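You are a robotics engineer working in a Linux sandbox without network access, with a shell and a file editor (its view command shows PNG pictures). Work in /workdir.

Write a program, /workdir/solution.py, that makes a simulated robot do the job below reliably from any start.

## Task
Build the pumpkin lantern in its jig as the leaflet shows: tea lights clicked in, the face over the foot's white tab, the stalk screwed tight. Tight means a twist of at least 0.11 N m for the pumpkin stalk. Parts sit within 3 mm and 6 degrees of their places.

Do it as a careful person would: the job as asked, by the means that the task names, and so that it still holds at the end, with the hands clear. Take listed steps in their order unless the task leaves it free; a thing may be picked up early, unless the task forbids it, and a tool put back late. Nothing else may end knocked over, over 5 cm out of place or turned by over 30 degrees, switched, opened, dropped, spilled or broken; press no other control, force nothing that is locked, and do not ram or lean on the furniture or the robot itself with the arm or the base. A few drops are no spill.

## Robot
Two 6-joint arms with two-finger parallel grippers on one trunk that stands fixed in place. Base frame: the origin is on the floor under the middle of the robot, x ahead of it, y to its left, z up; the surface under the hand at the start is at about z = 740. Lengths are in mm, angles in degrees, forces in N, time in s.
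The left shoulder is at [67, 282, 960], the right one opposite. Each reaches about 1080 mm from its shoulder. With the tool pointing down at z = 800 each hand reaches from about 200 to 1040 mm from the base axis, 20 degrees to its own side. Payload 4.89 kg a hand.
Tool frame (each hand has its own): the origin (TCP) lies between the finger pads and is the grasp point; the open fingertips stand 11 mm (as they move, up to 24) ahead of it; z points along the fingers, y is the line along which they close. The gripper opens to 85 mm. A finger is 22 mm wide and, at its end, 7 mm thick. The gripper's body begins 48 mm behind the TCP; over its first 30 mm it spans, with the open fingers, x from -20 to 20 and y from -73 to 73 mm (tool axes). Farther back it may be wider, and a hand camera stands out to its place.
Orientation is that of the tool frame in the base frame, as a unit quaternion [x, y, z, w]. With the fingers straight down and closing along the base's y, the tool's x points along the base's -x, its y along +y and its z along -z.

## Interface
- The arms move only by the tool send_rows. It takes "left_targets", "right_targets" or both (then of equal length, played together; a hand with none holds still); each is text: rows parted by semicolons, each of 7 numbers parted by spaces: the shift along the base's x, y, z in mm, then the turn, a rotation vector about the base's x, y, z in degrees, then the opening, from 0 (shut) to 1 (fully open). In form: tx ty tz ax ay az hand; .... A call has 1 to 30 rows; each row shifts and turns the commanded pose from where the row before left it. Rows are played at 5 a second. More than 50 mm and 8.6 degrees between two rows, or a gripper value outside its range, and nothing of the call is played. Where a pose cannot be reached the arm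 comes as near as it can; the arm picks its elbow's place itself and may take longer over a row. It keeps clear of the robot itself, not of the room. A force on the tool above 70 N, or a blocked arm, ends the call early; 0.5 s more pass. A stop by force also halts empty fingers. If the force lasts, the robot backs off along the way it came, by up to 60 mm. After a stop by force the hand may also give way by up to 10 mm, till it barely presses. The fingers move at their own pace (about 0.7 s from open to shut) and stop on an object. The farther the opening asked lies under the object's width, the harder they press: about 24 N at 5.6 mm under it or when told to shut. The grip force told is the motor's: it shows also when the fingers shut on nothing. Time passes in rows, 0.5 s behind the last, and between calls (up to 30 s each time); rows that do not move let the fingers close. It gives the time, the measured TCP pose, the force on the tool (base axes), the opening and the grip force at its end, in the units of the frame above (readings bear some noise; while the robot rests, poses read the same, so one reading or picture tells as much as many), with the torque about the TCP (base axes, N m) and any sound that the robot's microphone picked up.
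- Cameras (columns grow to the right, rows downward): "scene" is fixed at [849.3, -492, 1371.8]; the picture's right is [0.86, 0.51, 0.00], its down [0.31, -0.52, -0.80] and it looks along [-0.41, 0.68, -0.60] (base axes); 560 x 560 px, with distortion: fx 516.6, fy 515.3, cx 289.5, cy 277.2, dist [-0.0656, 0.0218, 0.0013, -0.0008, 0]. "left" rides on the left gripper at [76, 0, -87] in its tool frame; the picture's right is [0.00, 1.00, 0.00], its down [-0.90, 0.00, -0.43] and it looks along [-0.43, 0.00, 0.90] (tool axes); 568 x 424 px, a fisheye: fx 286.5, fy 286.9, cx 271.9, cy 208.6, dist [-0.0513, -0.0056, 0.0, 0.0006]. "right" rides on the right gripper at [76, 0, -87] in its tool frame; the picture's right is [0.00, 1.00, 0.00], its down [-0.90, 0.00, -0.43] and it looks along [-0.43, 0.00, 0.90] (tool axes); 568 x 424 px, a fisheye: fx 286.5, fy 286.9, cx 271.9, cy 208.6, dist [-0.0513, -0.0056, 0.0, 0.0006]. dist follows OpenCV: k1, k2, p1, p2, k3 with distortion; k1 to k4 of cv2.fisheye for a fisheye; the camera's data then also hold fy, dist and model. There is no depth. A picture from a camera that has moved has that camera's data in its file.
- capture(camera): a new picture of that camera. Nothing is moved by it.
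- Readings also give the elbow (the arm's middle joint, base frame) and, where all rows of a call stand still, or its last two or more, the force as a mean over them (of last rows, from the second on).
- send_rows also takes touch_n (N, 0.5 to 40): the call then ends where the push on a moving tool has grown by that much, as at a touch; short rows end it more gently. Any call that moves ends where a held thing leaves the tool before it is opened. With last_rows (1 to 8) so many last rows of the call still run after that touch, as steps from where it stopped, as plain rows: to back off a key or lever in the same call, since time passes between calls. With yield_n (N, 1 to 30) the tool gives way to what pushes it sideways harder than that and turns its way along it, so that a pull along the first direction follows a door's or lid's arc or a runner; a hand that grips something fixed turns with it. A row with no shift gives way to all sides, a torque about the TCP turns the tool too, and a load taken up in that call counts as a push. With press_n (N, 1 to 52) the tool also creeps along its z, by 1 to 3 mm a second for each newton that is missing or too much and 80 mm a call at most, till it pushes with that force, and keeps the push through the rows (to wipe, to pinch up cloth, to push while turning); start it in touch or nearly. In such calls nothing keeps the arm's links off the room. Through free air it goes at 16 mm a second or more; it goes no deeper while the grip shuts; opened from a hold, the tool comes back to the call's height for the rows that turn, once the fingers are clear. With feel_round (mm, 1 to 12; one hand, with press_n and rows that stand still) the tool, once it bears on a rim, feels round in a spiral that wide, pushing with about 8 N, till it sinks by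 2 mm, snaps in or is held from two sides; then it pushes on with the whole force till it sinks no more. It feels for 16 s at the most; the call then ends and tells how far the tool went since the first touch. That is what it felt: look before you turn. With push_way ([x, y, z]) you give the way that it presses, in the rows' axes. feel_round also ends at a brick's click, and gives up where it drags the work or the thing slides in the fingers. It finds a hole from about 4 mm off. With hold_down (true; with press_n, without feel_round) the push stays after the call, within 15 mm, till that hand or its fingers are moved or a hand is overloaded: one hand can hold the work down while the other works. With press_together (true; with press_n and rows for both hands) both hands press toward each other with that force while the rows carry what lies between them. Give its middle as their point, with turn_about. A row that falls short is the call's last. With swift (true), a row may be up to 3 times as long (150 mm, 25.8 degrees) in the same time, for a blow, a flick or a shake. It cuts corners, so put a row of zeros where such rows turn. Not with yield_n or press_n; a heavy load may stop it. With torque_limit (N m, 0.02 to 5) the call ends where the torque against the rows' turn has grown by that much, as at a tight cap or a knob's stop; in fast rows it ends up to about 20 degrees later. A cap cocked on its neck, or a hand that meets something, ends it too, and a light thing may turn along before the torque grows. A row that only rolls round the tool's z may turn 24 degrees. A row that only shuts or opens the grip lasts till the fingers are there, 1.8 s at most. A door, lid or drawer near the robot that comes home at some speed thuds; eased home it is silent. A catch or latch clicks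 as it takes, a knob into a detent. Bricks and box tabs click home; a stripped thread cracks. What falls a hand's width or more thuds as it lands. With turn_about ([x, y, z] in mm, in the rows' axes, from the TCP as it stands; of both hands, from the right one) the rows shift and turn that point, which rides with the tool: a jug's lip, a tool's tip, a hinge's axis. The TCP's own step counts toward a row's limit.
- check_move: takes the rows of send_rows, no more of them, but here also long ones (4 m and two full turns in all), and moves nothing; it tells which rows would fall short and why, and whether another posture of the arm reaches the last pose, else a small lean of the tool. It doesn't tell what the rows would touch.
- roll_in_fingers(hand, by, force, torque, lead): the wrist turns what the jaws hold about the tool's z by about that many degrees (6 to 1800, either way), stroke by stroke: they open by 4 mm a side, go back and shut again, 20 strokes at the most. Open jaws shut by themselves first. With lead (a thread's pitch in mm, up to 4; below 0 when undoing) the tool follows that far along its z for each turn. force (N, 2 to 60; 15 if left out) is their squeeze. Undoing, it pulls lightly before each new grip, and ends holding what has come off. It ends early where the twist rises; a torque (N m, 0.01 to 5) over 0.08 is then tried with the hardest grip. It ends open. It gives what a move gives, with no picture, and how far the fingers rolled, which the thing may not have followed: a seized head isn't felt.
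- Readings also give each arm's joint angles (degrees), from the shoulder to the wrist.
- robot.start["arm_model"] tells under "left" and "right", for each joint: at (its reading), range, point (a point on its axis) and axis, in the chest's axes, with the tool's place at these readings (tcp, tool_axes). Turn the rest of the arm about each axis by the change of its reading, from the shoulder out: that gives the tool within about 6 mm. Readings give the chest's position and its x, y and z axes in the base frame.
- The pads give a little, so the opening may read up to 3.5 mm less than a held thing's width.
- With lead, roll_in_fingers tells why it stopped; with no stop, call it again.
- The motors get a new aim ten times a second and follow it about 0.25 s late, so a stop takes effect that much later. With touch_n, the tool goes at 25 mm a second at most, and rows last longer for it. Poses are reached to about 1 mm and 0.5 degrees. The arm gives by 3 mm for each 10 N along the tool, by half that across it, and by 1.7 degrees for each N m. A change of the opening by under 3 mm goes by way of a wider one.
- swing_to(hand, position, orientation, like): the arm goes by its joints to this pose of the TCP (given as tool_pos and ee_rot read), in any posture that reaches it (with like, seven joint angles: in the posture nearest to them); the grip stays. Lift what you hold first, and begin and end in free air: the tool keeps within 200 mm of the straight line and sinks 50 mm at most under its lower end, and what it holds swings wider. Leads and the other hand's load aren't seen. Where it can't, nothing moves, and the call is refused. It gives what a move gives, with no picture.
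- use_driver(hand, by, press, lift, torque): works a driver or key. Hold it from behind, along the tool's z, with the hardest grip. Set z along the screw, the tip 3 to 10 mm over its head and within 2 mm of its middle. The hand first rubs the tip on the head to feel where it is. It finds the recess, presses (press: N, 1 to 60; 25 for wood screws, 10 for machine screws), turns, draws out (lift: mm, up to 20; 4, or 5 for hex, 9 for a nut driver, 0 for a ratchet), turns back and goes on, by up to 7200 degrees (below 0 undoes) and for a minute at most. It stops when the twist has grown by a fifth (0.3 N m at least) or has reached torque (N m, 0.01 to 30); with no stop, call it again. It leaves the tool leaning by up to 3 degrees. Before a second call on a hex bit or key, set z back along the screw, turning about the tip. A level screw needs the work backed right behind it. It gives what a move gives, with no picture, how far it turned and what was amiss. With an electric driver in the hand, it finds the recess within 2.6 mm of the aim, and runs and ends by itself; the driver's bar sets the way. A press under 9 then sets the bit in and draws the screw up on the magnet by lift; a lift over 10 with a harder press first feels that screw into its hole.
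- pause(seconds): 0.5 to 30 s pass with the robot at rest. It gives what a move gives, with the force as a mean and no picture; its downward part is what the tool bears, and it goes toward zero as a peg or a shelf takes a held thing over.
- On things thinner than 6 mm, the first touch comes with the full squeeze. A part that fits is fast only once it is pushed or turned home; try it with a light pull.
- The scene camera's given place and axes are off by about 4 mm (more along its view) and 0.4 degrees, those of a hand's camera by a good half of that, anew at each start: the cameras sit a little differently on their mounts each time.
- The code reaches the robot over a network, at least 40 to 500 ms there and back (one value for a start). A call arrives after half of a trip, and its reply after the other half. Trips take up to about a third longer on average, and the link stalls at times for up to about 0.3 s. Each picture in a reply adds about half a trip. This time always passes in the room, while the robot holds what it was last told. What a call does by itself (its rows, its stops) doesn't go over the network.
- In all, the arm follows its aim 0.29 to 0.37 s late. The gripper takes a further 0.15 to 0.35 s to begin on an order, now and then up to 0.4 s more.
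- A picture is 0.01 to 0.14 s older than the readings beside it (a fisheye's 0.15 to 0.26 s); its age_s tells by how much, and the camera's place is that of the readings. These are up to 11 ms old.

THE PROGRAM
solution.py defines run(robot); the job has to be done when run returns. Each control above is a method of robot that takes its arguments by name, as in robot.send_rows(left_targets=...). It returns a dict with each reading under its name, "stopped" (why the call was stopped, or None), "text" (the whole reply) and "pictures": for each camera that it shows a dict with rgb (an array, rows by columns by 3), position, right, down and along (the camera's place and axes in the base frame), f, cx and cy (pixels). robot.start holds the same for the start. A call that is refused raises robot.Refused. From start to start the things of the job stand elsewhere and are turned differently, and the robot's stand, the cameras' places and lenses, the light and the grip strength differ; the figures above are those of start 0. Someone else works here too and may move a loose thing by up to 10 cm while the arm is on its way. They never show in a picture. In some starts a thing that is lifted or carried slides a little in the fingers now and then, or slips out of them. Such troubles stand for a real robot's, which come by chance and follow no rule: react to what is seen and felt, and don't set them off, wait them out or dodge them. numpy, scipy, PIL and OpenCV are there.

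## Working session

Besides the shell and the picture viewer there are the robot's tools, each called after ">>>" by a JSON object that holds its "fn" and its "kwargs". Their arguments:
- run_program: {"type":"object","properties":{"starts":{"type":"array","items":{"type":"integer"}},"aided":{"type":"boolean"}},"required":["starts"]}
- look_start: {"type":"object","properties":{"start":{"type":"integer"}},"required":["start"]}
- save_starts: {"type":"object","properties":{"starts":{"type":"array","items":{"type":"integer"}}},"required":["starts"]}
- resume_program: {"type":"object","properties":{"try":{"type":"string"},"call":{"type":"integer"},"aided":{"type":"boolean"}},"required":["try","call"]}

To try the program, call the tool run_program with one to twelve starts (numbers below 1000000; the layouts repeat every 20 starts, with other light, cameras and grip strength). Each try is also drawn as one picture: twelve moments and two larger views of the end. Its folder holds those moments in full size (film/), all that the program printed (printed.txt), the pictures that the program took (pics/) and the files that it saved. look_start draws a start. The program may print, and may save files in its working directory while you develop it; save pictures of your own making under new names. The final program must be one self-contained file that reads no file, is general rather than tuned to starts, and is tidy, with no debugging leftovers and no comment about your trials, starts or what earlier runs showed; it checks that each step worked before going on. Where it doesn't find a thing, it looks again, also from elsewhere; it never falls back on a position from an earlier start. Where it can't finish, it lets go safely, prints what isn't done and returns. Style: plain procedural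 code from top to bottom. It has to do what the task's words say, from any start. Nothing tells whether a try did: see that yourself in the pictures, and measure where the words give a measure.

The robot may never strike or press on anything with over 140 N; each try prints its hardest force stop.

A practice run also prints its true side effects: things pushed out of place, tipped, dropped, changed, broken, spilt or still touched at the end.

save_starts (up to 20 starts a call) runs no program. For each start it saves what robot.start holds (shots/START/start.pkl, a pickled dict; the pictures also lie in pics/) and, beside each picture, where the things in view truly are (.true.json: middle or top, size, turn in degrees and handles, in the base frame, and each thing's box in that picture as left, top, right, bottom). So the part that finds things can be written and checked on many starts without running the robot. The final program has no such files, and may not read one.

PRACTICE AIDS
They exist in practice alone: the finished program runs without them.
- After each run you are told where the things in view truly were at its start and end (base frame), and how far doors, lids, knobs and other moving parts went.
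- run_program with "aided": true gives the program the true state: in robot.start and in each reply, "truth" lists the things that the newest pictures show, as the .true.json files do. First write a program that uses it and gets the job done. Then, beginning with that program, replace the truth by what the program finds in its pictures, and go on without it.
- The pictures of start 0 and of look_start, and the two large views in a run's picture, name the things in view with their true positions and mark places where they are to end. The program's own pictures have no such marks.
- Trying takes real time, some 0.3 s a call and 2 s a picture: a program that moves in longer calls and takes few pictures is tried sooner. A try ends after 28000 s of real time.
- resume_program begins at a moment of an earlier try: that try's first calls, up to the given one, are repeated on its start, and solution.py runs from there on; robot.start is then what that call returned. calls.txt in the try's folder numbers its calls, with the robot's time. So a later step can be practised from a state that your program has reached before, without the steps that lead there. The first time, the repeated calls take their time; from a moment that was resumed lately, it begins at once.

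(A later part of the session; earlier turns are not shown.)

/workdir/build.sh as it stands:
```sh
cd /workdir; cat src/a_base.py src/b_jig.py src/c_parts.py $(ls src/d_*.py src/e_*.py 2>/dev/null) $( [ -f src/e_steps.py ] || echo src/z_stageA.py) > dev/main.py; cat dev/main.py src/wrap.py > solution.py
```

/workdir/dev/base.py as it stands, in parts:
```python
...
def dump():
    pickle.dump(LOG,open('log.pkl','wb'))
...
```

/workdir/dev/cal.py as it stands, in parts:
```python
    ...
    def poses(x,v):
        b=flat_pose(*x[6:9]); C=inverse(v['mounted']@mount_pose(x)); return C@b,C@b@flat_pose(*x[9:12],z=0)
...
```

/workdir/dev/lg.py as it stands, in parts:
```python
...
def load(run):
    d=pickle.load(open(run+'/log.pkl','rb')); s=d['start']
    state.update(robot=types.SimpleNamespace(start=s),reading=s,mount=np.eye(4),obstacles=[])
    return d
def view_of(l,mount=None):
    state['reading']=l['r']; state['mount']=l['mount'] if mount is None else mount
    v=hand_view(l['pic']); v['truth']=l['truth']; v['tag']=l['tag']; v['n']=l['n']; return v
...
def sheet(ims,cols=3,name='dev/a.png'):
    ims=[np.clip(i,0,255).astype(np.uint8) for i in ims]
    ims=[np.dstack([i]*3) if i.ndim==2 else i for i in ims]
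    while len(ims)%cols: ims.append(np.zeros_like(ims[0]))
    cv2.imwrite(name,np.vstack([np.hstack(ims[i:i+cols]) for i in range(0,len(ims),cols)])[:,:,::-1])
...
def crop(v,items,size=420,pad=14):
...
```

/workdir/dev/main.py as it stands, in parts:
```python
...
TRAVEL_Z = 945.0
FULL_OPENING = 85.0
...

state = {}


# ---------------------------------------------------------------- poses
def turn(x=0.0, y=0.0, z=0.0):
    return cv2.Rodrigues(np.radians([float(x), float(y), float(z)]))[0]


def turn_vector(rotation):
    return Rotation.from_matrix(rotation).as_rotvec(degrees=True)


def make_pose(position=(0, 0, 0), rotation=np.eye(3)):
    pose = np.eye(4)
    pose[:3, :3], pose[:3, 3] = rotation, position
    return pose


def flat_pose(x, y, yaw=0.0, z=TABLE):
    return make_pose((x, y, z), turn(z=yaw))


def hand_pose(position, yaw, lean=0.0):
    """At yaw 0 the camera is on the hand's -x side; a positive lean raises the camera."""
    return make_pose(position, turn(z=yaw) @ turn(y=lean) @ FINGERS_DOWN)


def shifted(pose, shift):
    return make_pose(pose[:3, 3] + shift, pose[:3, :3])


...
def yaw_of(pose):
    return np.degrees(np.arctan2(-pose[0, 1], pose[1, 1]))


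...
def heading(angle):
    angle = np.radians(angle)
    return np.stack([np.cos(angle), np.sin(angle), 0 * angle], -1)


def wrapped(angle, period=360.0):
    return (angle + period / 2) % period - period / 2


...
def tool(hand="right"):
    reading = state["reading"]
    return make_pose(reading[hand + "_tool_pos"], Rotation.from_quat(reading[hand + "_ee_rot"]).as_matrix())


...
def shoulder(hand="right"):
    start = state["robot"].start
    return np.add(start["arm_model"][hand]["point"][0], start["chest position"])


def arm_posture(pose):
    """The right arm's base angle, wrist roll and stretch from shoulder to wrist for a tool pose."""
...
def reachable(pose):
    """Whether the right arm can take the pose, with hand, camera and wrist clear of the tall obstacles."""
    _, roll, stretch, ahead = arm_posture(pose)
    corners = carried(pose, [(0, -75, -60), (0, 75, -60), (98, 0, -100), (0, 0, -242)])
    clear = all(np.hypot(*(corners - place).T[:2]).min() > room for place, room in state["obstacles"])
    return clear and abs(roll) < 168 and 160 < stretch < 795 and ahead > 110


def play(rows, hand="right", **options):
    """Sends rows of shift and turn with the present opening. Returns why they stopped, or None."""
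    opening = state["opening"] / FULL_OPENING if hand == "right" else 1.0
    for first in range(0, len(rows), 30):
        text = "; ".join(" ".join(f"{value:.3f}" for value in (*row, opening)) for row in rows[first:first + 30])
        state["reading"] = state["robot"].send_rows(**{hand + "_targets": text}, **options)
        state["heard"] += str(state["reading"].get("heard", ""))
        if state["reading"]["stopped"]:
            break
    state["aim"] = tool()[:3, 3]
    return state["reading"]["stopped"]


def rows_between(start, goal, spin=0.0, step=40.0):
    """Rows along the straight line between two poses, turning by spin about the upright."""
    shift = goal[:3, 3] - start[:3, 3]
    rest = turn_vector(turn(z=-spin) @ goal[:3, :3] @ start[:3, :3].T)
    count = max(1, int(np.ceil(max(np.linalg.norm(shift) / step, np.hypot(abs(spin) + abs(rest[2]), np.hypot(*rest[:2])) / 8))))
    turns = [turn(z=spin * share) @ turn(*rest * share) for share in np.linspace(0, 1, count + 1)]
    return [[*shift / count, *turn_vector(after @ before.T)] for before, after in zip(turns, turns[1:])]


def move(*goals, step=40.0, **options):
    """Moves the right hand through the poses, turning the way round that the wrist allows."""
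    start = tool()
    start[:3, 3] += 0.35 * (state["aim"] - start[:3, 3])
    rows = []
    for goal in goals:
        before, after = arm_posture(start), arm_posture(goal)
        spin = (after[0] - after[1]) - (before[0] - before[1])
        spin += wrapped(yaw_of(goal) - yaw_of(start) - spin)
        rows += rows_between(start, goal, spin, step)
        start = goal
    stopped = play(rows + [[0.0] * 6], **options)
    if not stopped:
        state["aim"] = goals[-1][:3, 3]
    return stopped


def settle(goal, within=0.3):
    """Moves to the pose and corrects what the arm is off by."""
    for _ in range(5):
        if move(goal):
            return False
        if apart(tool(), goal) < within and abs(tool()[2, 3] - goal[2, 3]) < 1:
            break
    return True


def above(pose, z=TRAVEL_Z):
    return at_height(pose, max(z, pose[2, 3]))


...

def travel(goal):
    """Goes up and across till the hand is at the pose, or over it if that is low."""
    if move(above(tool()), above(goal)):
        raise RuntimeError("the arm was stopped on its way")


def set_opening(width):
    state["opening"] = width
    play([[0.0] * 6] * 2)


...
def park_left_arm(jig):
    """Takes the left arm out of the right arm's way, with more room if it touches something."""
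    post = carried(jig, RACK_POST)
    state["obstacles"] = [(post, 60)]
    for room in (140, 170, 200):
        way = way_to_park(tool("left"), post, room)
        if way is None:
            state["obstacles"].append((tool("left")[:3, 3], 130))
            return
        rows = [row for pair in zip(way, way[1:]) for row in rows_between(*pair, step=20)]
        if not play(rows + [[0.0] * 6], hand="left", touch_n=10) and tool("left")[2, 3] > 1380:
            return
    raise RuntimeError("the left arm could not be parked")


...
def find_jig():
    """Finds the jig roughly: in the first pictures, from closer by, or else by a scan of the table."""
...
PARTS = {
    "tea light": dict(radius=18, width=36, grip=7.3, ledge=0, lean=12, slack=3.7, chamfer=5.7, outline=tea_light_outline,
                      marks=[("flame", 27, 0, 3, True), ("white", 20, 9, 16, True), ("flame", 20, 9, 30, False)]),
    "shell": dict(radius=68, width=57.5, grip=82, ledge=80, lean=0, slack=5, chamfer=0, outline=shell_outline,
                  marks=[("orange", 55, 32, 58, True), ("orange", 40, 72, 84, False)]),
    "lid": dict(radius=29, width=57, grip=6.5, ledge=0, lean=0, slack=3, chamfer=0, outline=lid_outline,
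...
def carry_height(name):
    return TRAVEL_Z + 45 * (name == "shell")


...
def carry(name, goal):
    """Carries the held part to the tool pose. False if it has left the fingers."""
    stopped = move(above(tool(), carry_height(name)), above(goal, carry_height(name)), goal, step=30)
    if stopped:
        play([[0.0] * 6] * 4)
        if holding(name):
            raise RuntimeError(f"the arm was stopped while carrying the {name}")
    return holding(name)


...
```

```bash
cd /workdir && tail -n 70 runs/029_start210/moves.txt | cut -c1-230
```

```text
232 send_rows {'right_targets': (2, '0.280 0.567 0.169 0.039 0.361 0.035 0.494')} 
    t 487.5 [242.9, -391.9, 773.4] F [-0.5, -0.1, -0.6] T [-0.01, 0.03, -0.01] w 42.4 0.1 q7 165.0  
233 send_rows {'right_targets': (2, '0.000 0.000 0.000 0.000 0.000 0.000 0.000')} 
    t 489.3 [243.0, -392.0, 773.4] F [-0.4, -0.1, 0.5] T [0.0, 0.0, -0.01] w 24.8 33.4 q7 165.0  
235 send_rows {'right_targets': (30, '0.000 0.000 28.600 0.000 0.000 0.000 0.000')} 
    t 496.6 [294.8, -305.0, 945.5] F [-0.7, -0.8, -0.4] T [-0.02, 0.0, 0.0] w 24.8 33.8 q7 -11.1  
236 send_rows {'right_targets': (27, '2.199 3.569 0.000 -0.000 0.000 8.000 0.000')} 
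    t 497.6 [294.7, -304.9, 945.5] F [-0.3, 0.0, 0.1] T [0.01, 0.01, -0.04] w 24.8 34.0 q7 -12.1  {'right hand out of reach, approached as far as the arm can': "row 1 (row 1: the arm would meet the robot's body; short by 4.0 mm an
237 send_rows {'right_targets': (30, '0.904 1.405 -3.518 -0.001 0.004 4.932 0.000'), 'touch_n': 3} 
    t 498.6 [294.7, -305.0, 945.5] F [-0.8, 0.7, -0.2] T [0.02, 0.01, 0.01] w 24.8 33.5 q7 -12.1  {'right hand out of reach, approached as far as the arm can': "row 1 (row 1: the arm would meet the robot's body; short by 4.0 mm an
238 send_rows {'right_targets': (5, '0.904 1.405 -3.518 -0.001 -0.005 4.932 0.000'), 'touch_n': 3} 
    t 499.6 [294.7, -305.0, 945.5] F [-0.6, 0.6, 0.4] T [-0.01, -0.01, 0.01] w 24.8 33.9 q7 -12.1  {'right hand out of reach, approached as far as the arm can': "row 1 (row 1: the arm would meet the robot's body; short by 4.0 mm a
239 send_rows {'right_targets': (30, '0.221 0.344 -0.911 0.000 0.002 1.206 0.000'), 'touch_n': 3} 
    t 506.4 [294.7, -305.0, 945.5] F [0.4, -0.3, -0.4] T [0.01, 0.01, -0.01] w 24.8 33.7 q7 -13.0  
240 send_rows {'right_targets': (30, '0.221 0.344 -0.911 -0.001 0.002 1.206 0.000'), 'touch_n': 3} 
    t 513.3 [294.7, -305.0, 945.5] F [-0.7, -0.3, -0.1] T [-0.01, -0.01, 0.0] w 24.8 34.3 q7 -13.0  
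241 send_rows {'right_targets': (30, '0.221 0.344 -0.911 -0.002 0.001 1.206 0.000'), 'touch_n': 3} 
    t 520.1 [294.7, -305.0, 945.5] F [-0.1, -0.6, -0.1] T [-0.01, -0.02, 0.03] w 24.8 33.3 q7 -13.0  
242 send_rows {'right_targets': (30, '0.221 0.344 -0.911 -0.002 -0.000 1.206 0.000'), 'touch_n': 3} 
    t 526.9 [294.7, -305.0, 945.5] F [-0.2, -0.5, 0.1] T [0.02, 0.0, 0.01] w 24.8 34.2 q7 -13.0  
243 send_rows {'right_targets': (20, '0.221 0.344 -0.911 -0.001 -0.001 1.206 0.000'), 'touch_n': 3} 
    t 531.7 [294.7, -305.0, 945.5] F [-0.1, -0.5, -0.3] T [-0.02, 0.02, 0.01] w 24.8 33.9 q7 -13.0  
244 send_rows {'right_targets': (2, '0.000 0.000 0.000 0.000 0.000 0.000 0.435')} 
    t 533.3 [294.7, -305.0, 945.6] F [-0.1, 0.4, -0.9] T [0.01, -0.02, -0.02] w 37.7 0.1 q7 -13.0  {'heard': 'thud, thud'}
245 send_rows {'right_targets': (12, '0.000 0.000 0.000 0.000 0.000 0.000 1.000')} 
    t 537.1 [296.7, -322.2, 999.4] F [0.4, 0.1, -0.2] T [0.04, -0.02, -0.03] w 85.0 0.1 q7 -62.5  
246 send_rows {'right_targets': (1, '0.000 0.000 0.000 0.000 0.000 0.000 1.000')} 
    t 538.1 [296.9, -322.2, 999.3] F [0.0, -0.7, 0.9] T [-0.03, -0.01, 0.02] w 85.0 0.0 q7 -62.5  
248 send_rows {'right_targets': (12, '0.000 0.000 0.000 0.000 0.000 0.000 1.000')} 
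    t 541.7 [287.4, -300.5, 1000.3] F [-0.1, -0.3, 0.1] T [0.03, 0.01, 0.03] w 85.0 0.1 q7 9.0  
249 send_rows {'right_targets': (1, '0.000 0.000 0.000 0.000 0.000 0.000 1.000')} 
    t 542.7 [287.4, -300.6, 1000.2] F [1.0, 0.0, -0.7] T [0.0, 0.0, -0.02] w 85.0 0.1 q7 8.9  
251 send_rows {'right_targets': (6, '0.000 0.000 0.000 0.000 0.000 0.000 1.000')} 
    t 545.2 [267.6, -267.7, 1050.5] F [0.4, 0.5, 0.5] T [-0.04, 0.03, 0.0] w 85.0 0.1 q7 40.3  
252 send_rows {'right_targets': (1, '0.000 0.000 0.000 0.000 0.000 0.000 1.000')} 
    t 546.2 [267.7, -267.7, 1050.0] F [-0.7, 0.3, 0.2] T [0.0, 0.01, 0.01] w 85.0 0.1 q7 40.3  
254 send_rows {'right_targets': (20, '0.000 0.000 0.000 0.000 0.000 0.000 1.000')} 
    t 551.5 [310.3, -356.4, 1050.2] F [-0.1, -0.1, 0.1] T [0.02, 0.03, -0.01] w 85.0 0.1 q7 -100.0  
255 send_rows {'right_targets': (1, '0.000 0.000 0.000 0.000 0.000 0.000 1.000')} 
    t 552.5 [310.2, -356.4, 1050.2] F [0.3, -0.3, -0.6] T [0.0, 0.03, 0.02] w 85.0 0.0 q7 -99.9  
257 send_rows {'right_targets': (15, '0.000 0.000 0.000 0.000 0.000 0.000 1.000')} 
    t 557.1 [515.8, -448.4, 1049.4] F [0.1, 0.1, 0.6] T [0.01, 0.04, 0.0] w 85.0 0.0 q7 -15.1  
258 send_rows {'right_targets': (1, '0.000 0.000 0.000 0.000 0.000 0.000 1.000')} 
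    t 558.2 [515.7, -448.4, 1049.6] F [0.6, -0.3, 0.5] T [0.0, -0.01, 0.03] w 85.0 0.1 q7 -15.1  
260 send_rows {'right_targets': (10, '0.000 0.000 0.000 0.000 0.000 0.000 1.000')} 
    t 561.4 [425.3, -163.0, 1051.0] F [0.1, 0.2, 0.6] T [0.0, 0.0, -0.03] w 85.0 0.0 q7 15.9  
261 send_rows {'right_targets': (1, '0.000 0.000 0.000 0.000 0.000 0.000 1.000')} 
    t 562.4 [425.3, -163.2, 1051.1] F [0.2, 0.4, 0.5] T [-0.01, -0.01, 0.02] w 85.0 0.1 q7 15.8  
263 send_rows {'right_targets': (11, '0.000 0.000 0.000 0.000 0.000 0.000 1.000')} 
    t 565.8 [368.2, -222.1, 1050.0] F [0.6, 0.7, -0.4] T [0.03, 0.02, 0.0] w 85.0 0.2 q7 -51.7  
264 send_rows {'right_targets': (1, '0.000 0.000 0.000 0.000 0.000 0.000 1.000')} 
    t 566.8 [368.4, -222.0, 1049.9] F [-0.7, -0.1, -0.4] T [-0.03, 0.02, 0.01] w 85.0 0.0 q7 -51.7  
266 send_rows {'right_targets': (14, '0.000 0.000 0.000 0.000 0.000 0.000 1.000')} 
    t 570.7 [360.7, -445.2, 1049.6] F [-0.1, -0.1, -0.3] T [-0.01, 0.01, -0.04] w 85.0 0.1 q7 -9.6  
267 send_rows {'right_targets': (1, '0.000 0.000 0.000 0.000 0.000 0.000 1.000')} 
    t 571.8 [360.7, -445.0, 1049.5] F [-0.1, 0.1, -0.2] T [-0.02, -0.02, 0.02] w 85.0 0.0 q7 -9.6  
269 send_rows {'right_targets': (6, '0.000 0.000 0.000 0.000 0.000 0.000 1.000')} 
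    t 574.1 [425.5, -587.0, 1050.3] F [0.6, 0.4, -0.2] T [0.0, -0.01, 0.0] w 85.0 0.0 q7 -38.3  
270 send_rows {'right_targets': (1, '0.000 0.000 0.000 0.000 0.000 0.000 1.000')} 
    t 575.2 [425.7, -586.7, 1050.6] F [0.5, 0.0, 0.1] T [0.0, 0.02, -0.01] w 85.0 0.0 q7 -38.2  
272 send_rows {'right_targets': (10, '0.000 0.000 0.000 0.000 0.000 0.000 1.000')} 
    t 578.4 [536.5, -561.7, 1049.0] F [-0.1, 0.1, -0.3] T [-0.01, -0.01, 0.01] w 85.0 0.1 q7 24.7  
273 send_rows {'right_targets': (1, '0.000 0.000 0.000 0.000 0.000 0.000 1.000')} 
    t 579.4 [536.3, -561.6, 1049.1] F [-0.4, -0.4, 0.2] T [-0.01, 0.03, 0.01] w 85.0 0.1 q7 24.7  
275 send_rows {'right_targets': (11, '0.000 0.000 0.000 0.000 0.000 0.000 1.000')} 
    t 582.7 [442.7, -416.9, 1049.9] F [0.4, -0.5, -0.4] T [0.02, -0.03, 0.02] w 85.0 0.0 q7 102.7  
276 send_rows {'right_targets': (1, '0.000 0.000 0.000 0.000 0.000 0.000 1.000')} 
    t 583.8 [442.8, -417.1, 1049.8] F [0.6, 0.3, 0.0] T [0.01, -0.01, -0.03] w 85.0 0.1 q7 102.6  
278 send_rows {'right_targets': (2, '0.000 0.000 0.200 0.000 0.000 0.000 1.000')} 
    t 587.3 [442.8, -417.0, 1049.8] F [0.0, 0.1, 0.5] T [0.0, -0.03, 0.0] w 85.0 0.0 q7 102.6  
```

```bash
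cd /workdir && cat > dev/t28.py <<'EOF'
from lg import *
run=sys.argv[1]; d=load(run)
for i,l in enumerate(d['log']):
    if i>=int(sys.argv[2]): print(i,l['n'],l['tag'],l['r']['t'],l['r']['right_tool_pos'],l['r']['right_gripper_width'])
V=[view_of(l) for l in d['log'][int(sys.argv[2]):int(sys.argv[3])]]
P=flat_pose(*map(float,sys.argv[5:8]))
sheet([crop(v,[(PARTS[sys.argv[4]]['outline'],P)],300,25) for v in V],5)
EOF
OMP_NUM_THREADS=1 python3 dev/t28.py runs/029_start216 33 48 collar 860 16.5 -34; grep -n -B8 -A14 'held' runs/029_start216/moves.txt | cut -c1-250 | tail -40
```

```text
33 177 look_from/look_at/locate 357.5 [789.7, -21.9, 999.0] 85.0
34 180 look_from/look_at/locate 361.2 [790.6, -27.7, 998.2] 85.0
35 184 grasp/build_step/run 371.6 [860.0, 2.7, 818.5] 38.5
36 189 grasp/build_step/run 378.4 [859.7, 3.8, 768.1] 21.5
37 195 look_from/look_at/locate 388.8 [768.4, -14.2, 1000.4] 85.1
38 198 look_from/look_at/locate 395.5 [774.9, -27.0, 1000.3] 85.1
39 201 look_from/look_at/locate 398.2 [761.4, 27.9, 1050.5] 85.1
40 204 look_from/look_at/locate 401.2 [767.6, 12.7, 1048.9] 85.1
41 207 look_from/look_beside/survey 405.4 [688.7, -9.7, 1050.1] 85.1
42 210 look_from/survey/locate 409.2 [453.4, 149.8, 1050.3] 85.1
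43 213 look_from/survey/locate 413.2 [454.0, 68.8, 1050.4] 85.1
44 216 look_from/survey/locate 417.9 [604.4, -93.3, 1049.5] 85.1
45 219 look_from/survey/locate 420.9 [750.4, -147.8, 1050.6] 85.1
46 222 look_from/survey/locate 426.0 [788.4, -87.8, 1049.9] 85.1
47 225 look_from/survey/locate 429.2 [644.4, -16.5, 1049.9] 85.1
298-    t 372.9 [860.1, 4.0, 803.7] F [0.0, 0.2, 0.4] T [0.01, 0.01, 0.01] w 38.5 0.0 q7 -9.1  
299-186 send_rows {'right_targets': (10, '-0.028 -0.032 -3.951 0.011 -0.045 -0.031 0.459'), 'touch_n': 4} 
300-    t 375.7 [860.3, 4.4, 768.1] F [-0.2, -0.3, 1.1] T [0.02, 0.0, -0.02] w 38.5 0.0 q7 -8.5  
301-187 send_rows {'right_targets': (2, '-0.383 -0.546 0.180 0.265 0.220 0.195 0.459')} 
302-    t 376.8 [859.7, 3.8, 768.0] F [0.0, 0.2, -0.1] T [0.01, 0.01, 0.01] w 38.5 0.0 q7 -9.1  
303-188 send_rows {'right_targets': (2, '0.000 0.000 0.000 0.000 0.000 0.000 0.000')} 
304-    t 378.4 [859.7, 3.8, 768.1] F [0.5, 0.9, 1.1] T [0.01, -0.02, 0.03] w 21.5 41.0 q7 -9.1  
305-190 send_rows {'right_targets': (16, '0.000 0.000 29.483 0.000 0.000 0.000 0.000')} 
306:    t 381.2 [817.2, 4.2, 940.9] F [0.5, -0.1, -1.6] T [-0.02, 0.05, -0.01] w 0.1 32.3 q7 -6.3 stopped in row 10 (right hand): the held thing left the tool; the commanded pose is now the measured one {'stopped in row 10 (right hand)': 'the held th
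307-191 send_rows {'right_targets': (4, '0.000 0.000 0.000 0.000 0.000 0.000 0.000')} 
308-    t 382.7 [817.2, 5.2, 943.9] F [-0.5, -0.2, 0.3] T [0.02, 0.02, 0.02] w 0.1 33.0 q7 -6.3  
309-192 send_rows {'right_targets': (2, '0.000 0.000 0.000 0.000 0.000 0.000 0.400')} 
310-    t 384.4 [817.2, 5.1, 943.9] F [1.2, 0.0, 0.2] T [-0.02, -0.02, -0.03] w 33.9 0.1 q7 -6.3  
311-193 send_rows {'right_targets': (14, '0.000 0.000 1.100 0.000 0.000 0.000 1.000')} 
312-    t 387.9 [768.3, -14.2, 1000.5] F [-0.3, 1.0, 0.5] T [-0.02, 0.0, -0.02] w 85.1 0.0 q7 -90.5  
313-194 send_rows {'right_targets': (1, '0.000 0.000 0.000 0.000 0.000 0.000 1.000')} 
314-    t 388.8 [768.4, -14.2, 1000.4] F [-0.8, 0.5, 0.2] T [-0.01, 0.0, 0.0] w 85.1 0.0 q7 -90.4  
315-196 send_rows {'right_targets': (24, '0.000 0.000 0.000 0.000 0.000 0.000 1.000')} 
316-    t 394.5 [774.9, -27.1, 1000.3] F [-1.2, -0.3, -0.9] T [0.0, 0.02, -0.01] w 85.1 0.1 q7 71.2  
317-197 send_rows {'right_targets': (1, '0.000 0.000 0.000 0.000 0.000 0.000 1.000')} 
318-    t 395.5 [774.9, -27.0, 1000.3] F [-0.1, -0.4, -0.5] T [0.02, -0.01, -0.02] w 85.1 0.1 q7 71.1  
319-199 send_rows {'right_targets': (4, '0.000 0.000 0.000 0.000 0.000 0.000 1.000')} 
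320-    t 397.3 [761.2, 28.2, 1050.5] F [-0.7, 0.0, 0.5] T [0.01, -0.01, -0.03] w 85.1 0.1 q7 80.6  
```

View /workdir/dev/a.png

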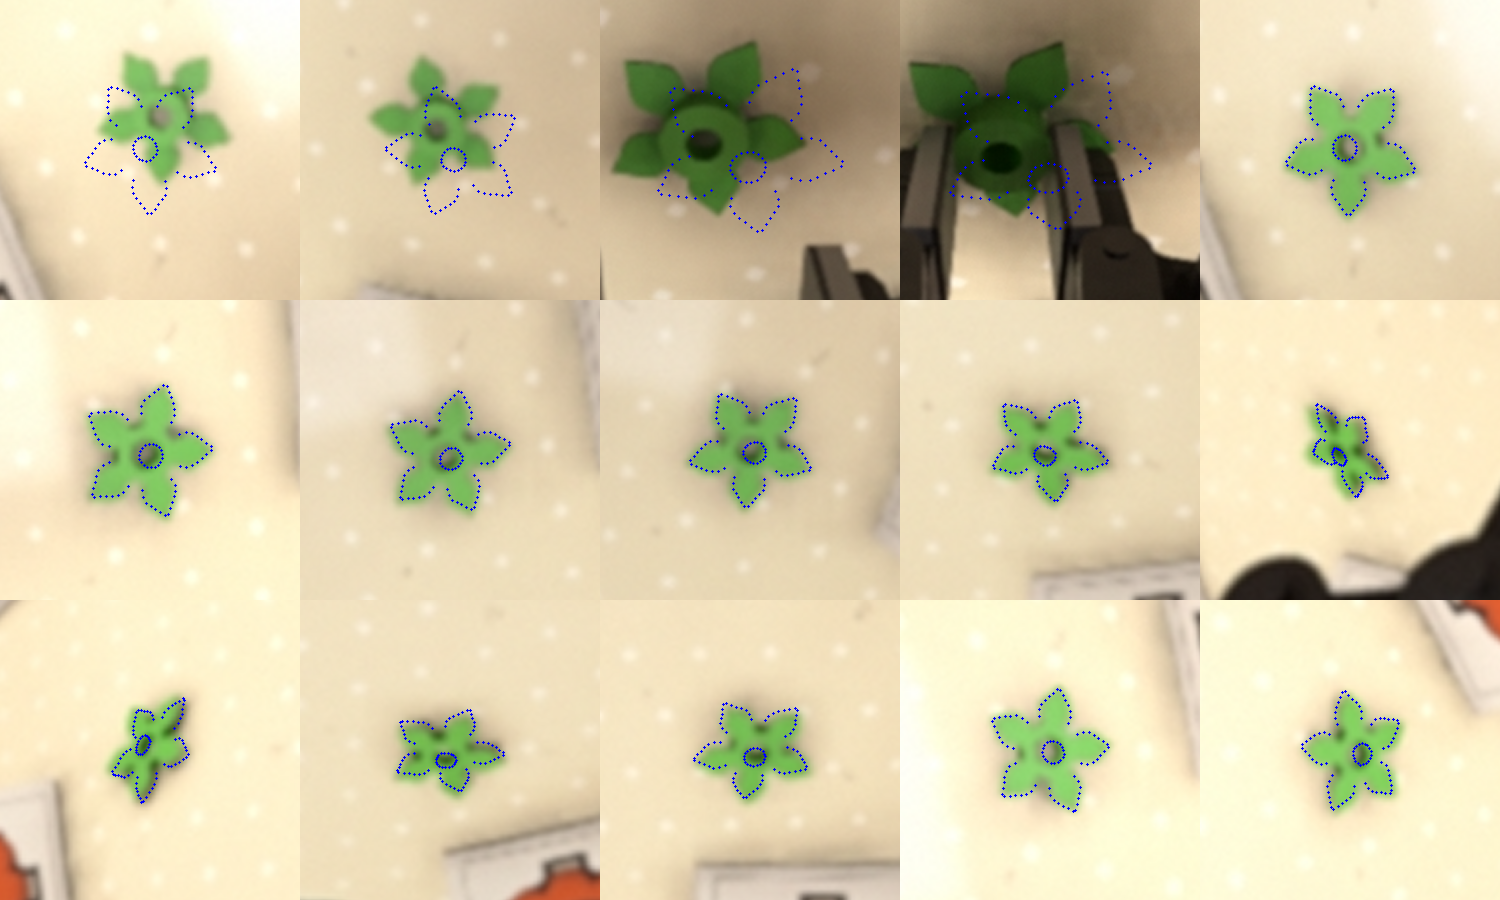

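```bash
cd /workdir && grep -A1 -E '^(22[0-9]|23[0-6]) ' runs/029_start210/moves.txt | cut -c1-700; grep -l 'out of reach' runs/*/moves.txt | tr '\n' ' '; grep -h -o "out of reach.\{0,200\}" runs/02[0-9]*/moves.txt | grep -o "(row [0-9]*: [^;]*" | sed 's/row [0-9]*//' | sort | uniq -c; grep -rn "check_move" dev/*.py | head -5
```

```text
220 send_rows {'right_targets': (1, '0.000 0.000 0.000 0.000 0.000 0.000 1.000')} 
    t 459.0 [289.6, -370.3, 1048.9] F [0.4, 0.2, -0.2] T [-0.01, -0.01, 0.01] w 84.9 0.0 q7 -86.4  
222 send_rows {'right_targets': (30, '0.000 0.000 0.000 0.000 0.000 0.000 0.494')} 
    t 469.0 [247.5, -387.2, 959.3] F [-0.6, 0.1, -0.1] T [0.0, 0.0, 0.0] w 42.4 0.0 q7 137.4  
223 send_rows {'right_targets': (6, '-1.418 -0.618 -3.056 -0.458 0.956 -7.873 0.494')} 
    t 471.0 [242.7, -390.5, 943.3] F [0.7, 1.0, 0.2] T [0.03, -0.02, 0.0] w 42.4 0.0 q7 165.4  
224 send_rows {'right_targets': (26, '-0.034 -0.021 -4.801 -0.000 -0.009 0.001 0.494'), 'touch_n': 5} 
    t 477.0 [241.9, -390.6, 823.8] F [0.3, 0.5, -0.2] T [0.01, 0.0, -0.01] w 42.4 0.0 q7 165.2  
225 send_rows {'right_targets': (1, '0.000 0.000 0.000 0.000 0.000 0.000 0.494')} 
    t 478.0 [241.9, -390.6, 823.9] F [0.2, 0.2, -0.4] T [-0.02, -0.01, -0.01] w 42.4 0.0 q7 165.2  
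227 send_rows {'right_targets': (2, '0.530 -1.227 -14.041 -0.002 -0.109 0.037 0.494')} 
    t 479.6 [242.1, -392.1, 810.3] F [0.7, 0.5, -0.2] T [-0.01, 0.03, -0.01] w 42.4 0.1 q7 164.6  
228 send_rows {'right_targets': (11, '0.021 0.018 -3.629 0.005 0.047 0.004 0.494'), 'touch_n': 4} 
    t 482.7 [242.3, -391.1, 774.1] F [0.4, -0.1, -0.2] T [0.0, 0.01, 0.0] w 42.4 0.0 q7 165.2  
229 send_rows {'right_targets': (2, '0.085 -0.473 -0.156 -0.045 -0.330 -0.079 0.494')} 
    t 483.9 [242.4, -391.0, 773.3] F [-0.3, 0.9, 0.8] T [0.0, 0.0, 0.0] w 42.4 0.0 q7 165.2  
230 send_rows {'right_targets': (2, '0.020 -0.538 0.364 -0.045 -0.330 -0.079 0.494')} 
    t 485.1 [242.2, -391.3, 773.8] F [0.4, 0.2, 0.0] T [0.0, -0.01, 0.0] w 42.4 0.1 q7 164.8  
231 send_rows {'right_targets': (2, '0.150 -0.343 0.039 0.039 0.361 0.035 0.494')} 
    t 486.3 [242.0, -392.7, 773.6] F [-0.1, 0.2, -0.1] T [0.01, 0.03, 0.0] w 42.4 0.1 q7 164.5  
232 send_rows {'right_targets': (2, '0.280 0.567 0.169 0.039 0.361 0.035 0.494')} 
    t 487.5 [242.9, -391.9, 773.4] F [-0.5, -0.1, -0.6] T [-0.01, 0.03, -0.01] w 42.4 0.1 q7 165.0  
233 send_rows {'right_targets': (2, '0.000 0.000 0.000 0.000 0.000 0.000 0.000')} 
    t 489.3 [243.0, -392.0, 773.4] F [-0.4, -0.1, 0.5] T [0.0, 0.0, -0.01] w 24.8 33.4 q7 165.0  
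235 send_rows {'right_targets': (30, '0.000 0.000 28.600 0.000 0.000 0.000 0.000')} 
    t 496.6 [294.8, -305.0, 945.5] F [-0.7, -0.8, -0.4] T [-0.02, 0.0, 0.0] w 24.8 33.8 q7 -11.1  
236 send_rows {'right_targets': (27, '2.199 3.569 0.000 -0.000 0.000 8.000 0.000')} 
    t 497.6 [294.7, -304.9, 945.5] F [-0.3, 0.0, 0.1] T [0.01, 0.01, -0.04] w 24.8 34.0 q7 -12.1  {'right hand out of reach, approached as far as the arm can': "row 1 (row 1: the arm would meet the robot's body; short by 4.0 mm and 8.0 degrees)"}
runs/010_start9/moves.txt runs/013_start4/moves.txt runs/013_start9/moves.txt runs/014_start16/moves.txt runs/014_start17/moves.txt runs/014_start18/moves.txt runs/016_start23/moves.txt runs/016_start25/moves.txt runs/016_start29/moves.txt runs/016_start37/moves.txt runs/016_start38/moves.txt runs/020_start125/moves.txt runs/020_start145/moves.txt runs/020_start149/moves.txt runs/022_start169/moves.txt runs/023_start129/moves.txt runs/023_start145/moves.txt runs/023_start149/moves.txt runs/023_start185/moves.txt runs/023_start196/moves.txt runs/024_start125/moves.txt runs/024_start29/moves.txt runs/024_start44/moves.txt runs/024_start47/moves.txt runs/029_start118/moves.txt runs/029_start210/moves.txt runs/029_start216/moves.txt runs/029_start217/moves.txt runs/029_start218/moves.txt      29 (: joint 3 at its end (1 is at the shoulder)
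      2 (: the arm would meet the other arm
      3 (: the arm would meet the robot's body
dev/base.py:15:    if name!='check_move' and 'left_tool_pos' in r: S['r']=r
dev/e1.py:8:    r=call('check_move',right_targets='500 0 -200 0 0 0 1'); print(r)
```

```bash
cd /workdir && for r in runs/029_start118 runs/029_start216 runs/029_start218 runs/024_start44 runs/024_start29; do echo $r; grep -B1 'out of reach' $r/moves.txt | cut -c1-420; done; cat dev/base.py | head -40; ls runs | head -20; grep -h -A12 -i "check" runs/00[0-3]*/printed.txt | cut -c1-600 | head -40
```

```text
runs/029_start118
196 send_rows {'right_targets': (24, '0.000 0.000 0.000 0.000 0.000 0.000 1.000')} 
    t 420.4 [712.9, 113.8, 998.7] F [-0.7, -0.1, 0.6] T [0.0, -0.01, 0.0] w 85.1 0.0 q7 -55.8  {'right hand out of reach, approached as far as the arm can': 'row 6 (row 6: joint 3 at its end (1 is at the shoulder); short by 1.0 mm and 4.0 degrees)'}
--
207 send_rows {'right_targets': (24, '0.000 0.000 0.000 0.000 0.000 0.000 1.000')} 
    t 443.2 [712.7, 113.2, 998.9] F [0.3, 0.4, 0.0] T [-0.02, 0.02, 0.0] w 85.4 0.1 q7 -55.8  {'right hand out of reach, approached as far as the arm can': 'row 6 (row 6: joint 3 at its end (1 is at the shoulder); short by 2.0 mm and 4.0 degrees)'}
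--
210 send_rows {'right_targets': (23, '0.000 0.000 0.000 0.000 0.000 0.000 1.000')} 
    t 446.1 [711.3, 112.9, 1000.3] F [-0.5, -0.9, 0.4] T [0.03, -0.02, 0.01] w 85.4 0.1 q7 -52.0  {'right hand out of reach, approached as far as the arm can': 'row 2 (row 2: joint 3 at its end (1 is at the shoulder); short by 3.0 mm and 4.0 degrees)'}
--
216 send_rows {'right_targets': (21, '0.000 0.000 0.000 0.000 0.000 0.000 0.494')} 
    t 456.9 [755.2, 101.6, 1031.7] F [-0.2, 0.8, -0.6] T [0.04, 0.01, 0.01] w 42.4 0.2 q7 -101.1  {'right hand out of reach, approached as far as the arm can': 'row 5 (row 5: joint 3 at its end (1 is at the shoulder); short by 8.0 mm and 7.0 degrees)'}
runs/029_start216
178 send_rows {'right_targets': (24, '0.000 0.000 0.000 0.000 0.000 0.000 1.000')} 
    t 360.2 [790.7, -27.6, 998.2] F [-0.3, 0.0, -0.4] T [0.02, 0.0, 0.02] w 85.0 0.0 q7 -37.4  {'right hand out of reach, approached as far as the arm can': 'row 9 (row 9: joint 3 at its end (1 is at the shoulder); short by 2.0 mm and 8.0 degrees)'}
--
202 send_rows {'right_targets': (25, '0.000 0.000 0.000 0.000 0.000 0.000 1.000')} 
    t 400.3 [767.7, 12.7, 1049.0] F [-0.1, -0.7, 0.3] T [-0.02, 0.0, 0.0] w 85.1 0.1 q7 48.6  {'right hand out of reach, approached as far as the arm can': 'row 6 (row 6: joint 3 at its end (1 is at the shoulder); short by 5.0 mm and 8.0 degrees)'}
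runs/029_start218
197 send_rows {'right_targets': (24, '0.000 0.000 0.000 0.000 0.000 0.000 1.000')} 
    t 387.7 [712.8, 114.1, 998.3] F [-0.8, 0.3, 1.0] T [0.02, -0.03, 0.04] w 85.2 0.0 q7 -55.7  {'right hand out of reach, approached as far as the arm can': 'row 6 (row 6: joint 3 at its end (1 is at the shoulder); short by 2.0 mm and 4.0 degrees)'}
runs/024_start44
170 send_rows {'right_targets': (24, '0.000 0.000 0.000 0.000 0.000 0.000 1.000')} 
    t 361.2 [747.4, 42.2, 999.1] F [0.2, -0.5, -0.2] T [0.03, -0.04, 0.01] w 85.0 0.0 q7 -33.7  {'right hand out of reach, approached as far as the arm can': 'row 9 (row 9: joint 3 at its end (1 is at the shoulder); short by 2.0 mm and 4.0 degrees)'}
runs/024_start29
17 send_rows {'right_targets': (21, '0.000 0.000 0.000 0.000 0.000 0.000 1.000')} 
    t 52.7 [782.4, -75.7, 1048.8] F [-0.1, 0.3, 0.1] T [0.04, 0.01, 0.0] w 85.2 0.2 q7 -16.8  {'right hand out of reach, approached as far as the arm can': 'row 9 (row 9: joint 3 at its end (1 is at the shoulder); short by 2.0 mm and 4.0 degrees)'}
--
261 send_rows {'right_targets': (24, '0.000 0.000 0.000 0.000 0.000 0.000 1.000')} 
    t 567.5 [804.6, -26.3, 999.2] F [0.1, -0.1, -0.6] T [0.01, 0.0, -0.04] w 85.5 0.1 q7 -55.9  {'right hand out of reach, approached as far as the arm can': 'row 6 (row 6: joint 3 at its end (1 is at the shoulder); short by 2.0 mm and 4.0 degrees)'}
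import numpy as np, cv2, pickle, time
from scipy.spatial.transform import Rotation as Rot
DOWN = np.array([[-1.,0,0],[0,1,0],[0,0,-1]])
def Rz(d): return Rot.from_euler('z',d,degrees=True).as_matrix()
def Ry(d): return Rot.from_euler('y',d,degrees=True).as_matrix()
def Rx(d): return Rot.from_euler('x',d,degrees=True).as_matrix()
S={}
LOG=[]
def pose(h):
    r=S['r']
    return np.array(r[h+'_tool_pos'],float), Rot.from_quat(r[h+'_ee_rot']).as_matrix()
def call(name,**k):
    t=time.time()
    r=getattr(S['robot'],name)(**k)
    if name!='check_move' and 'left_tool_pos' in r: S['r']=r
    return r
def rows_to(h,p,R,g,step=45,turn=8):
    p0,R0=pose(h)
    d=np.array(p)-p0; rv=Rot.from_matrix(R@R0.T).as_rotvec(degrees=True)
    n=max(1,int(np.ceil(max(np.linalg.norm(d)/step,np.linalg.norm(rv)/turn))))
    return [list(d/n)+list(rv/n)+[g]]*n
def txt(rows): return '; '.join(' '.join(f'{v:.3f}' for v in r) for r in rows)
def move(h,p,R,g=1,step=45,turn=8,**k):
    rows=rows_to(h,p,R,g,step,turn)+[[0]*6+[g]]
    while rows:
        r=call('send_rows',**{h+'_targets':txt(rows[:30])},**k); rows=rows[30:]
        if r['stopped']: print('STOP',r['stopped']); break
    return r
def snap(h,tag=''):
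    r=call('capture',camera=h)
    pic=r['pictures'][h]
    LOG.append(dict(tag=tag,cam=h,pic=pic,r={k:v for k,v in S['r'].items() if k!='pictures'}))
    return pic
def dump():
    pickle.dump(LOG,open('log.pkl','wb'))
def truth(name):
    return [t for t in S['T'] if t['name']==name]
def look(h,target,yaw,dist,tilt=0,tag=''):
    R=Rz(yaw)@Ry(tilt)@DOWN
    cam=np.array([76,0,-87.]); al=np.array([-.43,0,.9026])
002_start0
003_start0
004_start0
005_start0
006_start0
007_start0
008_start0
009_start0
009_start8
010_start1
010_start10
010_start2
010_start3
010_start4
010_start5
010_start6
010_start7
010_start8
010_start9
011_start0
```

```bash
cd /workdir && for f in $(grep -l 'held thing left' runs/*/moves.txt); do echo "$(dirname $f | cut -c6-) $(grep -h 'slipped' $(dirname $f)/out.txt 2>/dev/null | tr '\n' ' ') $(grep -B1 'held thing left' $f | sed -n 's/.*right_targets.: (\([0-9]*\), .\([^ ]* [^ ]* [^ ]*\).*/\1 rows \2/p; s/^ *t [0-9.]* \(\[[^]]*\]\).*stopped in row \([0-9]*\) (right hand): the held.*/ at \1 row \2/p' | tr '\n' ' ') $(grep -o "heard': '[^']*thud[^']*" $f | tr '\n' ' ')"; done; ls -d runs/01[3-9]* runs/02* | wc -l; grep -c . runs/023_start125/out.txt; grep -n -A12 'slipped' runs/023_start125/out.txt | head -30
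```

```text
013_start9 The shell slipped out of the fingers.  16 rows 0.000 0.000 29.280  at [489.6, 160.6, 991.3] row 10  
014_start19 The shell slipped out of the fingers. The collar slipped out of the fingers.  15 rows 0.000 0.000 29.440  at [365.2, 196.7, 990.4] row 8 16 rows 0.000 0.000 29.467  at [542.3, -179.9, 875.4] row 6  
016_start29  18 rows 0.000 0.000 29.467  at [701.1, -32.1, 848.2] row 18  heard': 'thud 
016_start37 The shell slipped out of the fingers.  15 rows 0.000 0.000 29.440  at [455.0, 284.6, 990.7] row 8  
023_start125 The tea light slipped out of the fingers.  26 rows 0.002 0.001 -4.869  at [611.6, 137.0, 914.7] row 5  heard': 'thud 
023_start131 The collar slipped out of the fingers.  27 rows 0.000 0.000 29.567  at [359.9, -14.2, 945.5] row 16  heard': 'thud 
024_start139 The shell slipped out of the fingers.  15 rows 0.000 0.000 29.700  at [364.3, 199.1, 990.7] row 8  
024_start29 The lid slipped out of the fingers.  14 rows 0.000 0.000 29.683  at [624.0, 120.2, 947.0] row 12  heard': 'thud 
029_start212 The shell slipped out of the fingers.  14 rows 0.000 0.000 29.680  at [516.5, 49.6, 990.9] row 11  heard': 'thud 
029_start216 The collar slipped out of the fingers.  16 rows 0.000 0.000 29.483  at [817.2, 4.2, 940.9] row 10  
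97
29
26:The tea light slipped out of the fingers.
27-tea light t 178.7
28-The tea light is not where it was; looking around.
29-Stopped: the tea light was not found standing on the table. Not done: tea light, shell, lid, collar, stalk.
```

```bash
cd /workdir && cp -r src dev/src_029 && python3 - <<'EOF'
s=open('src/a_base.py').read()
a=s.index('def play('); b=s.index('def settle(')
s=s[:a]+'''def play(rows, hand="right", **options):
    """Sends rows of shift and turn with the present opening. Returns why they ended early, or None."""
    opening = state["opening"] / FULL_OPENING if hand == "right" else 1.0
    for first in range(0, len(rows), 30):
        text = "; ".join(" ".join(f"{value:.3f}" for value in (*row, opening)) for row in rows[first:first + 30])
        state["reading"] = reading = state["robot"].send_rows(**{hand + "_targets": text}, **options)
        state["heard"] += str(reading.get("heard", ""))
        stopped = reading["stopped"] or (OUT_OF_REACH if OUT_OF_REACH in reading["text"] else None)
        if stopped:
            break
    state["aim"] = tool()[:3, 3]
    return stopped


def line_of_poses(start, goal, spin=0.0, step=40.0):
    """Poses a row apart along the straight line from start to goal, turning by spin about the upright."""
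    shift = goal[:3, 3] - start[:3, 3]
    rest = turn_vector(turn(z=-spin) @ goal[:3, :3] @ start[:3, :3].T)
    count = max(1, int(np.ceil(max(np.linalg.norm(shift) / step, np.hypot(abs(spin) + abs(rest[2]), np.hypot(*rest[:2])) / 8))))
    return [make_pose(start[:3, 3] + share * shift, turn(z=spin * share) @ turn(*rest * share) @ start[:3, :3])
            for share in np.linspace(0, 1, count + 1)]


def rows_along(poses):
    return [[*(after - before)[:3, 3], *turn_vector(after[:3, :3] @ before[:3, :3].T)] for before, after in zip(poses, poses[1:])]


def wrist_spin(start, goal):
    """The turn about the upright from start to goal, the way round that the right wrist allows."""
    before, after = arm_posture(start), arm_posture(goal)
    spin = (after[0] - after[1]) - (before[0] - before[1])
    return spin + wrapped(yaw_of(goal) - yaw_of(start) - spin)


def move(*goals, step=40.0, **options):
    """Moves the right hand through the poses. Returns why it ended early, or None."""
    start = tool()
    start[:3, 3] += 0.35 * (state["aim"] - start[:3, 3])
    rows = []
    for before, after in zip((start, *goals), goals):
        rows += rows_along(line_of_poses(before, after, wrist_spin(before, after), step))
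    stopped = play(rows + [[0.0] * 6], **options)
    if not stopped:
        state["aim"] = goals[-1][:3, 3]
    return stopped


'''+s[b:]
a=s.index('def travel('); b=s.index('def set_opening(')
s=s[:a]+'''def at_easy_reach(pose):
    """The pose drawn in or pushed out along the arm to where the hand can turn freely."""
    base, _, _, ahead = arm_posture(pose)
    return shifted(pose, (400 - ahead) * heading(base))


def cross_over(goal, z=TRAVEL_Z, step=40.0):
    """Goes up to that height and across to the pose or over it. Returns why it ended early, or None."""
    start, goal = above(tool(), z), above(goal, z)
    direct = all(reachable(pose) for pose in line_of_poses(start, goal, wrist_spin(start, goal))[1:])
    stopped = move(start, goal, step=step) if direct else OUT_OF_REACH
    if stopped == OUT_OF_REACH:
        start = above(tool(), z)
        stopped = move(start, at_easy_reach(start), at_easy_reach(goal), goal, step=step)
    return stopped


def travel(goal):
    if cross_over(goal):
        raise RuntimeError("the arm was stopped on its way")


'''+s[b:]
s=s.replace('for row in rows_between(*pair, step=20)]','for row in rows_along(line_of_poses(*pair, step=20))]')
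s=s.replace('\nstate = {}\n','OUT_OF_REACH = "out of reach"\n\nstate = {}\n')
open('src/a_base.py','w').write(s)
s=open('src/d_handle.py').read()
s=s.replace('stopped = move(above(tool(), carry_height(name)), above(goal, carry_height(name)), goal, step=30)\n    if stopped:','if cross_over(goal, carry_height(name), step=30) or move(goal, step=30):')
open('src/d_handle.py','w').write(s)
EOF
sh build.sh; cat dev/main.py > solution.py && cat >> solution.py <<'EOF'


def run(robot):
    import pickle
    state.update(robot=robot, reading=robot.start, opening=FULL_OPENING, mount=np.eye(4), heard="", load=None)
    state.update(aim=tool()[:3, 3], obstacles=[])
    park_left_arm(find_jig())
    state["obstacles"] = []
    move(hand_pose((500, -250, 1000), 0))
    rng = np.random.default_rng(1); out = []
    while len(out) < 700:
        lean = rng.choice([-44, -32, -16, 0, 12, 32, 62, 62, 62, -44]); z = rng.choice([765, 945, 1050]) if abs(lean) < 20 else rng.choice([765, 945])
        r = rng.choice([rng.uniform(150, 400), rng.uniform(150, 980)])
        p = hand_pose(np.append(shoulder()[:2] + r * heading(rng.uniform(-25, 65))[:2], z), rng.uniform(-180, 180), lean)
        if not reachable(p):
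            continue
        way = [tool(), at_easy_reach(above(p)), above(p), p]
        P = line_of_poses(way[0], way[1], wrist_spin(way[0], way[1]))
        P = P[::2] + [P[-1]] + way[2:]
        rows = rows_along(P)
        res = robot.check_move(right_targets="; ".join(" ".join(f"{v:.3f}" for v in (*row, 0.5)) for row in rows))
        if len(out) < 3: print(res)
        out.append((p, lean, len(rows), {k: v for k, v in res.items()}))
    pickle.dump((out, {a: b for a, b in robot.start.items() if a != "pictures"}), open("reach.pkl", "wb"))
EOF
```

```text
(no output)
```

>>> {"fn": "run_program", "kwargs": {"starts": [0], "aided": true}}

```text
start 0: the program ran to its end; ended at 161 s after 702 calls; force stops 0; side effects: none; picture: runs/030_start0/film.png
truly, at the start (base frame, mm): pumpkin shell middle [463.0, 272.0, 786.0], turned -10.0 degrees; pumpkin lid middle [428.0, 84.0, 748.0], turned 122.0 degrees; leaf collar middle [584.0, -50.0, 744.0], turned 114.0 degrees; tea light middle [662.0, -89.0, 759.0], turned -173.0 degrees; tea light middle [716.0, -33.0, 759.0], turned 58.0 degrees; pumpkin stalk middle [485.0, 3.0, 756.0], turned -135.0 degrees; ball of twine middle [522.0, 418.0, 776.0], turned -46.0 degrees; ghost middle [813.0, -233.0, 778.0], turned -45.0 degrees; lantern foot middle [588.0, 143.0, 811.0], turned -45.0 degrees; house side middle [866.0, -180.0, 779.0], turned -45.0 degrees; leaflet middle [792.0, 275.0, 873.0], turned -49.0 degrees; door gable middle [919.0, -127.0, 811.0], turned -45.0 degrees; slotted block middle [866.0, -180.0, 748.0], turned -45.0 degrees
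truly, at the end (base frame, mm): pumpkin shell middle [463.0, 272.0, 786.0], turned -10.0 degrees; pumpkin lid middle [428.0, 84.0, 748.0], turned 122.0 degrees; leaf collar middle [584.0, -50.0, 744.0], turned 114.0 degrees; tea light middle [662.0, -89.0, 759.0], turned -173.0 degrees; tea light middle [716.0, -33.0, 759.0], turned 58.0 degrees; pumpkin stalk middle [485.0, 3.0, 756.0], turned -135.0 degrees; ghost middle [813.0, -233.0, 778.0], turned -45.0 degrees; house side middle [866.0, -180.0, 779.0], turned -45.0 degrees
t_top_z': [744.0, 814.0]}], 'pictures': {}}
{'stopped': None, 'text': 'every row is in reach', 'every row is in reach': '', 'truth': [{'name': 'pumpkin shell', 'centre': [463.0, 272.0, 786.0], 'size': [136.0, 136.0, 93.0], 'yaw': -10.0, 'tilt': 0, 'foot_top_z': [740.0, 833.0]}, {'name': 'pumpkin lid', 'centre': [428.0, 84.0, 748.0], 'size': [58.0, 58.0, 15.0], 'yaw': 122.0, 'tilt': 0, 'foot_top_z': [740.0, 755.0]}, {'name': 'leaf collar', 'centre': [584.0, -50.0, 744.0], 'size': [51.0, 53.0, 9.0], 'yaw': 114.0, 'tilt': 0, 'foot_top_z': [740.0, 749.0]}, {'name': 'tea light', 'centre': [662.0, -89.0, 759.0], 'size': [36.0, 36.0, 38.0], 'yaw': -173.0, 'tilt': 0, 'foot_top_z': [740.0, 778.0]}, {'name': 'tea light', 'centre': [716.0, -33.0, 759.0], 'size': [36.0, 36.0, 38.0], 'yaw': 58.0, 'tilt': 0, 'foot_top_z': [740.0, 778.0]}, {'name': 'pumpkin stalk', 'centre': [485.0, 3.0, 756.0], 'size': [26.0, 26.0, 32.0], 'yaw': -135.0, 'tilt': 0, 'foot_top_z': [740.0, 772.0]}, {'name': 'ghost', 'centre': [813.0, -233.0, 778.0], 'size': [46.0, 4.0, 67.0], 'yaw': -45.0, 'tilt': 0, 'foot_top_z': [744.0, 811.0]}, {'name': 'house side', 'centre': [866.0, -180.0, 779.0], 'size': [102.0, 4.0, 70.0], 'yaw': -45.0, 'tilt': 0, 'foot_top_z': [744.0, 814.0]}], 'pictures':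 {}}
{'stopped': None, 'text': 'every row is in reach', 'every row is in reach': '', 'truth': [{'name': 'pumpkin shell', 'centre': [463.0, 272.0, 786.0], 'size': [136.0, 136.0, 93.0], 'yaw': -10.0, 'tilt': 0, 'foot_top_z': [740.0, 833.0]}, {'name': 'pumpkin lid', 'centre': [428.0, 84.0, 748.0], 'size': [58.0, 58.0, 15.0], 'yaw': 122.0, 'tilt': 0, 'foot_top_z': [740.0, 755.0]}, {'name': 'leaf collar', 'centre': [584.0, -50.0, 744.0], 'size': [51.0, 53.0, 9.0], 'yaw': 114.0, 'tilt': 0, 'foot_top_z': [740.0, 749.0]}, {'name': 'tea light', 'centre': [662.0, -89.0, 759.0], 'size': [36.0, 36.0, 38.0], 'yaw': -173.0, 'tilt': 0, 'foot_top_z': [740.0, 778.0]}, {'name': 'tea light', 'centre': [716.0, -33.0, 759.0], 'size': [36.0, 36.0, 38.0], 'yaw': 58.0, 'tilt': 0, 'foot_top_z': [740.0, 778.0]}, {'name': 'pumpkin stalk', 'centre': [485.0, 3.0, 756.0], 'size': [26.0, 26.0, 32.0], 'yaw': -135.0, 'tilt': 0, 'foot_top_z': [740.0, 772.0]}, {'name': 'ghost', 'centre': [813.0, -233.0, 778.0], 'size': [46.0, 4.0, 67.0], 'yaw': -45.0, 'tilt': 0, 'foot_top_z': [744.0, 811.0]}, {'name': 'house side', 'centre': [866.0, -180.0, 779.0], 'size': [102.0, 4.0, 70.0], 'yaw': -45.0, 'tilt': 0, 'foot_top_z': [744.0, 814.0]}], 'pictures': {}}
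```

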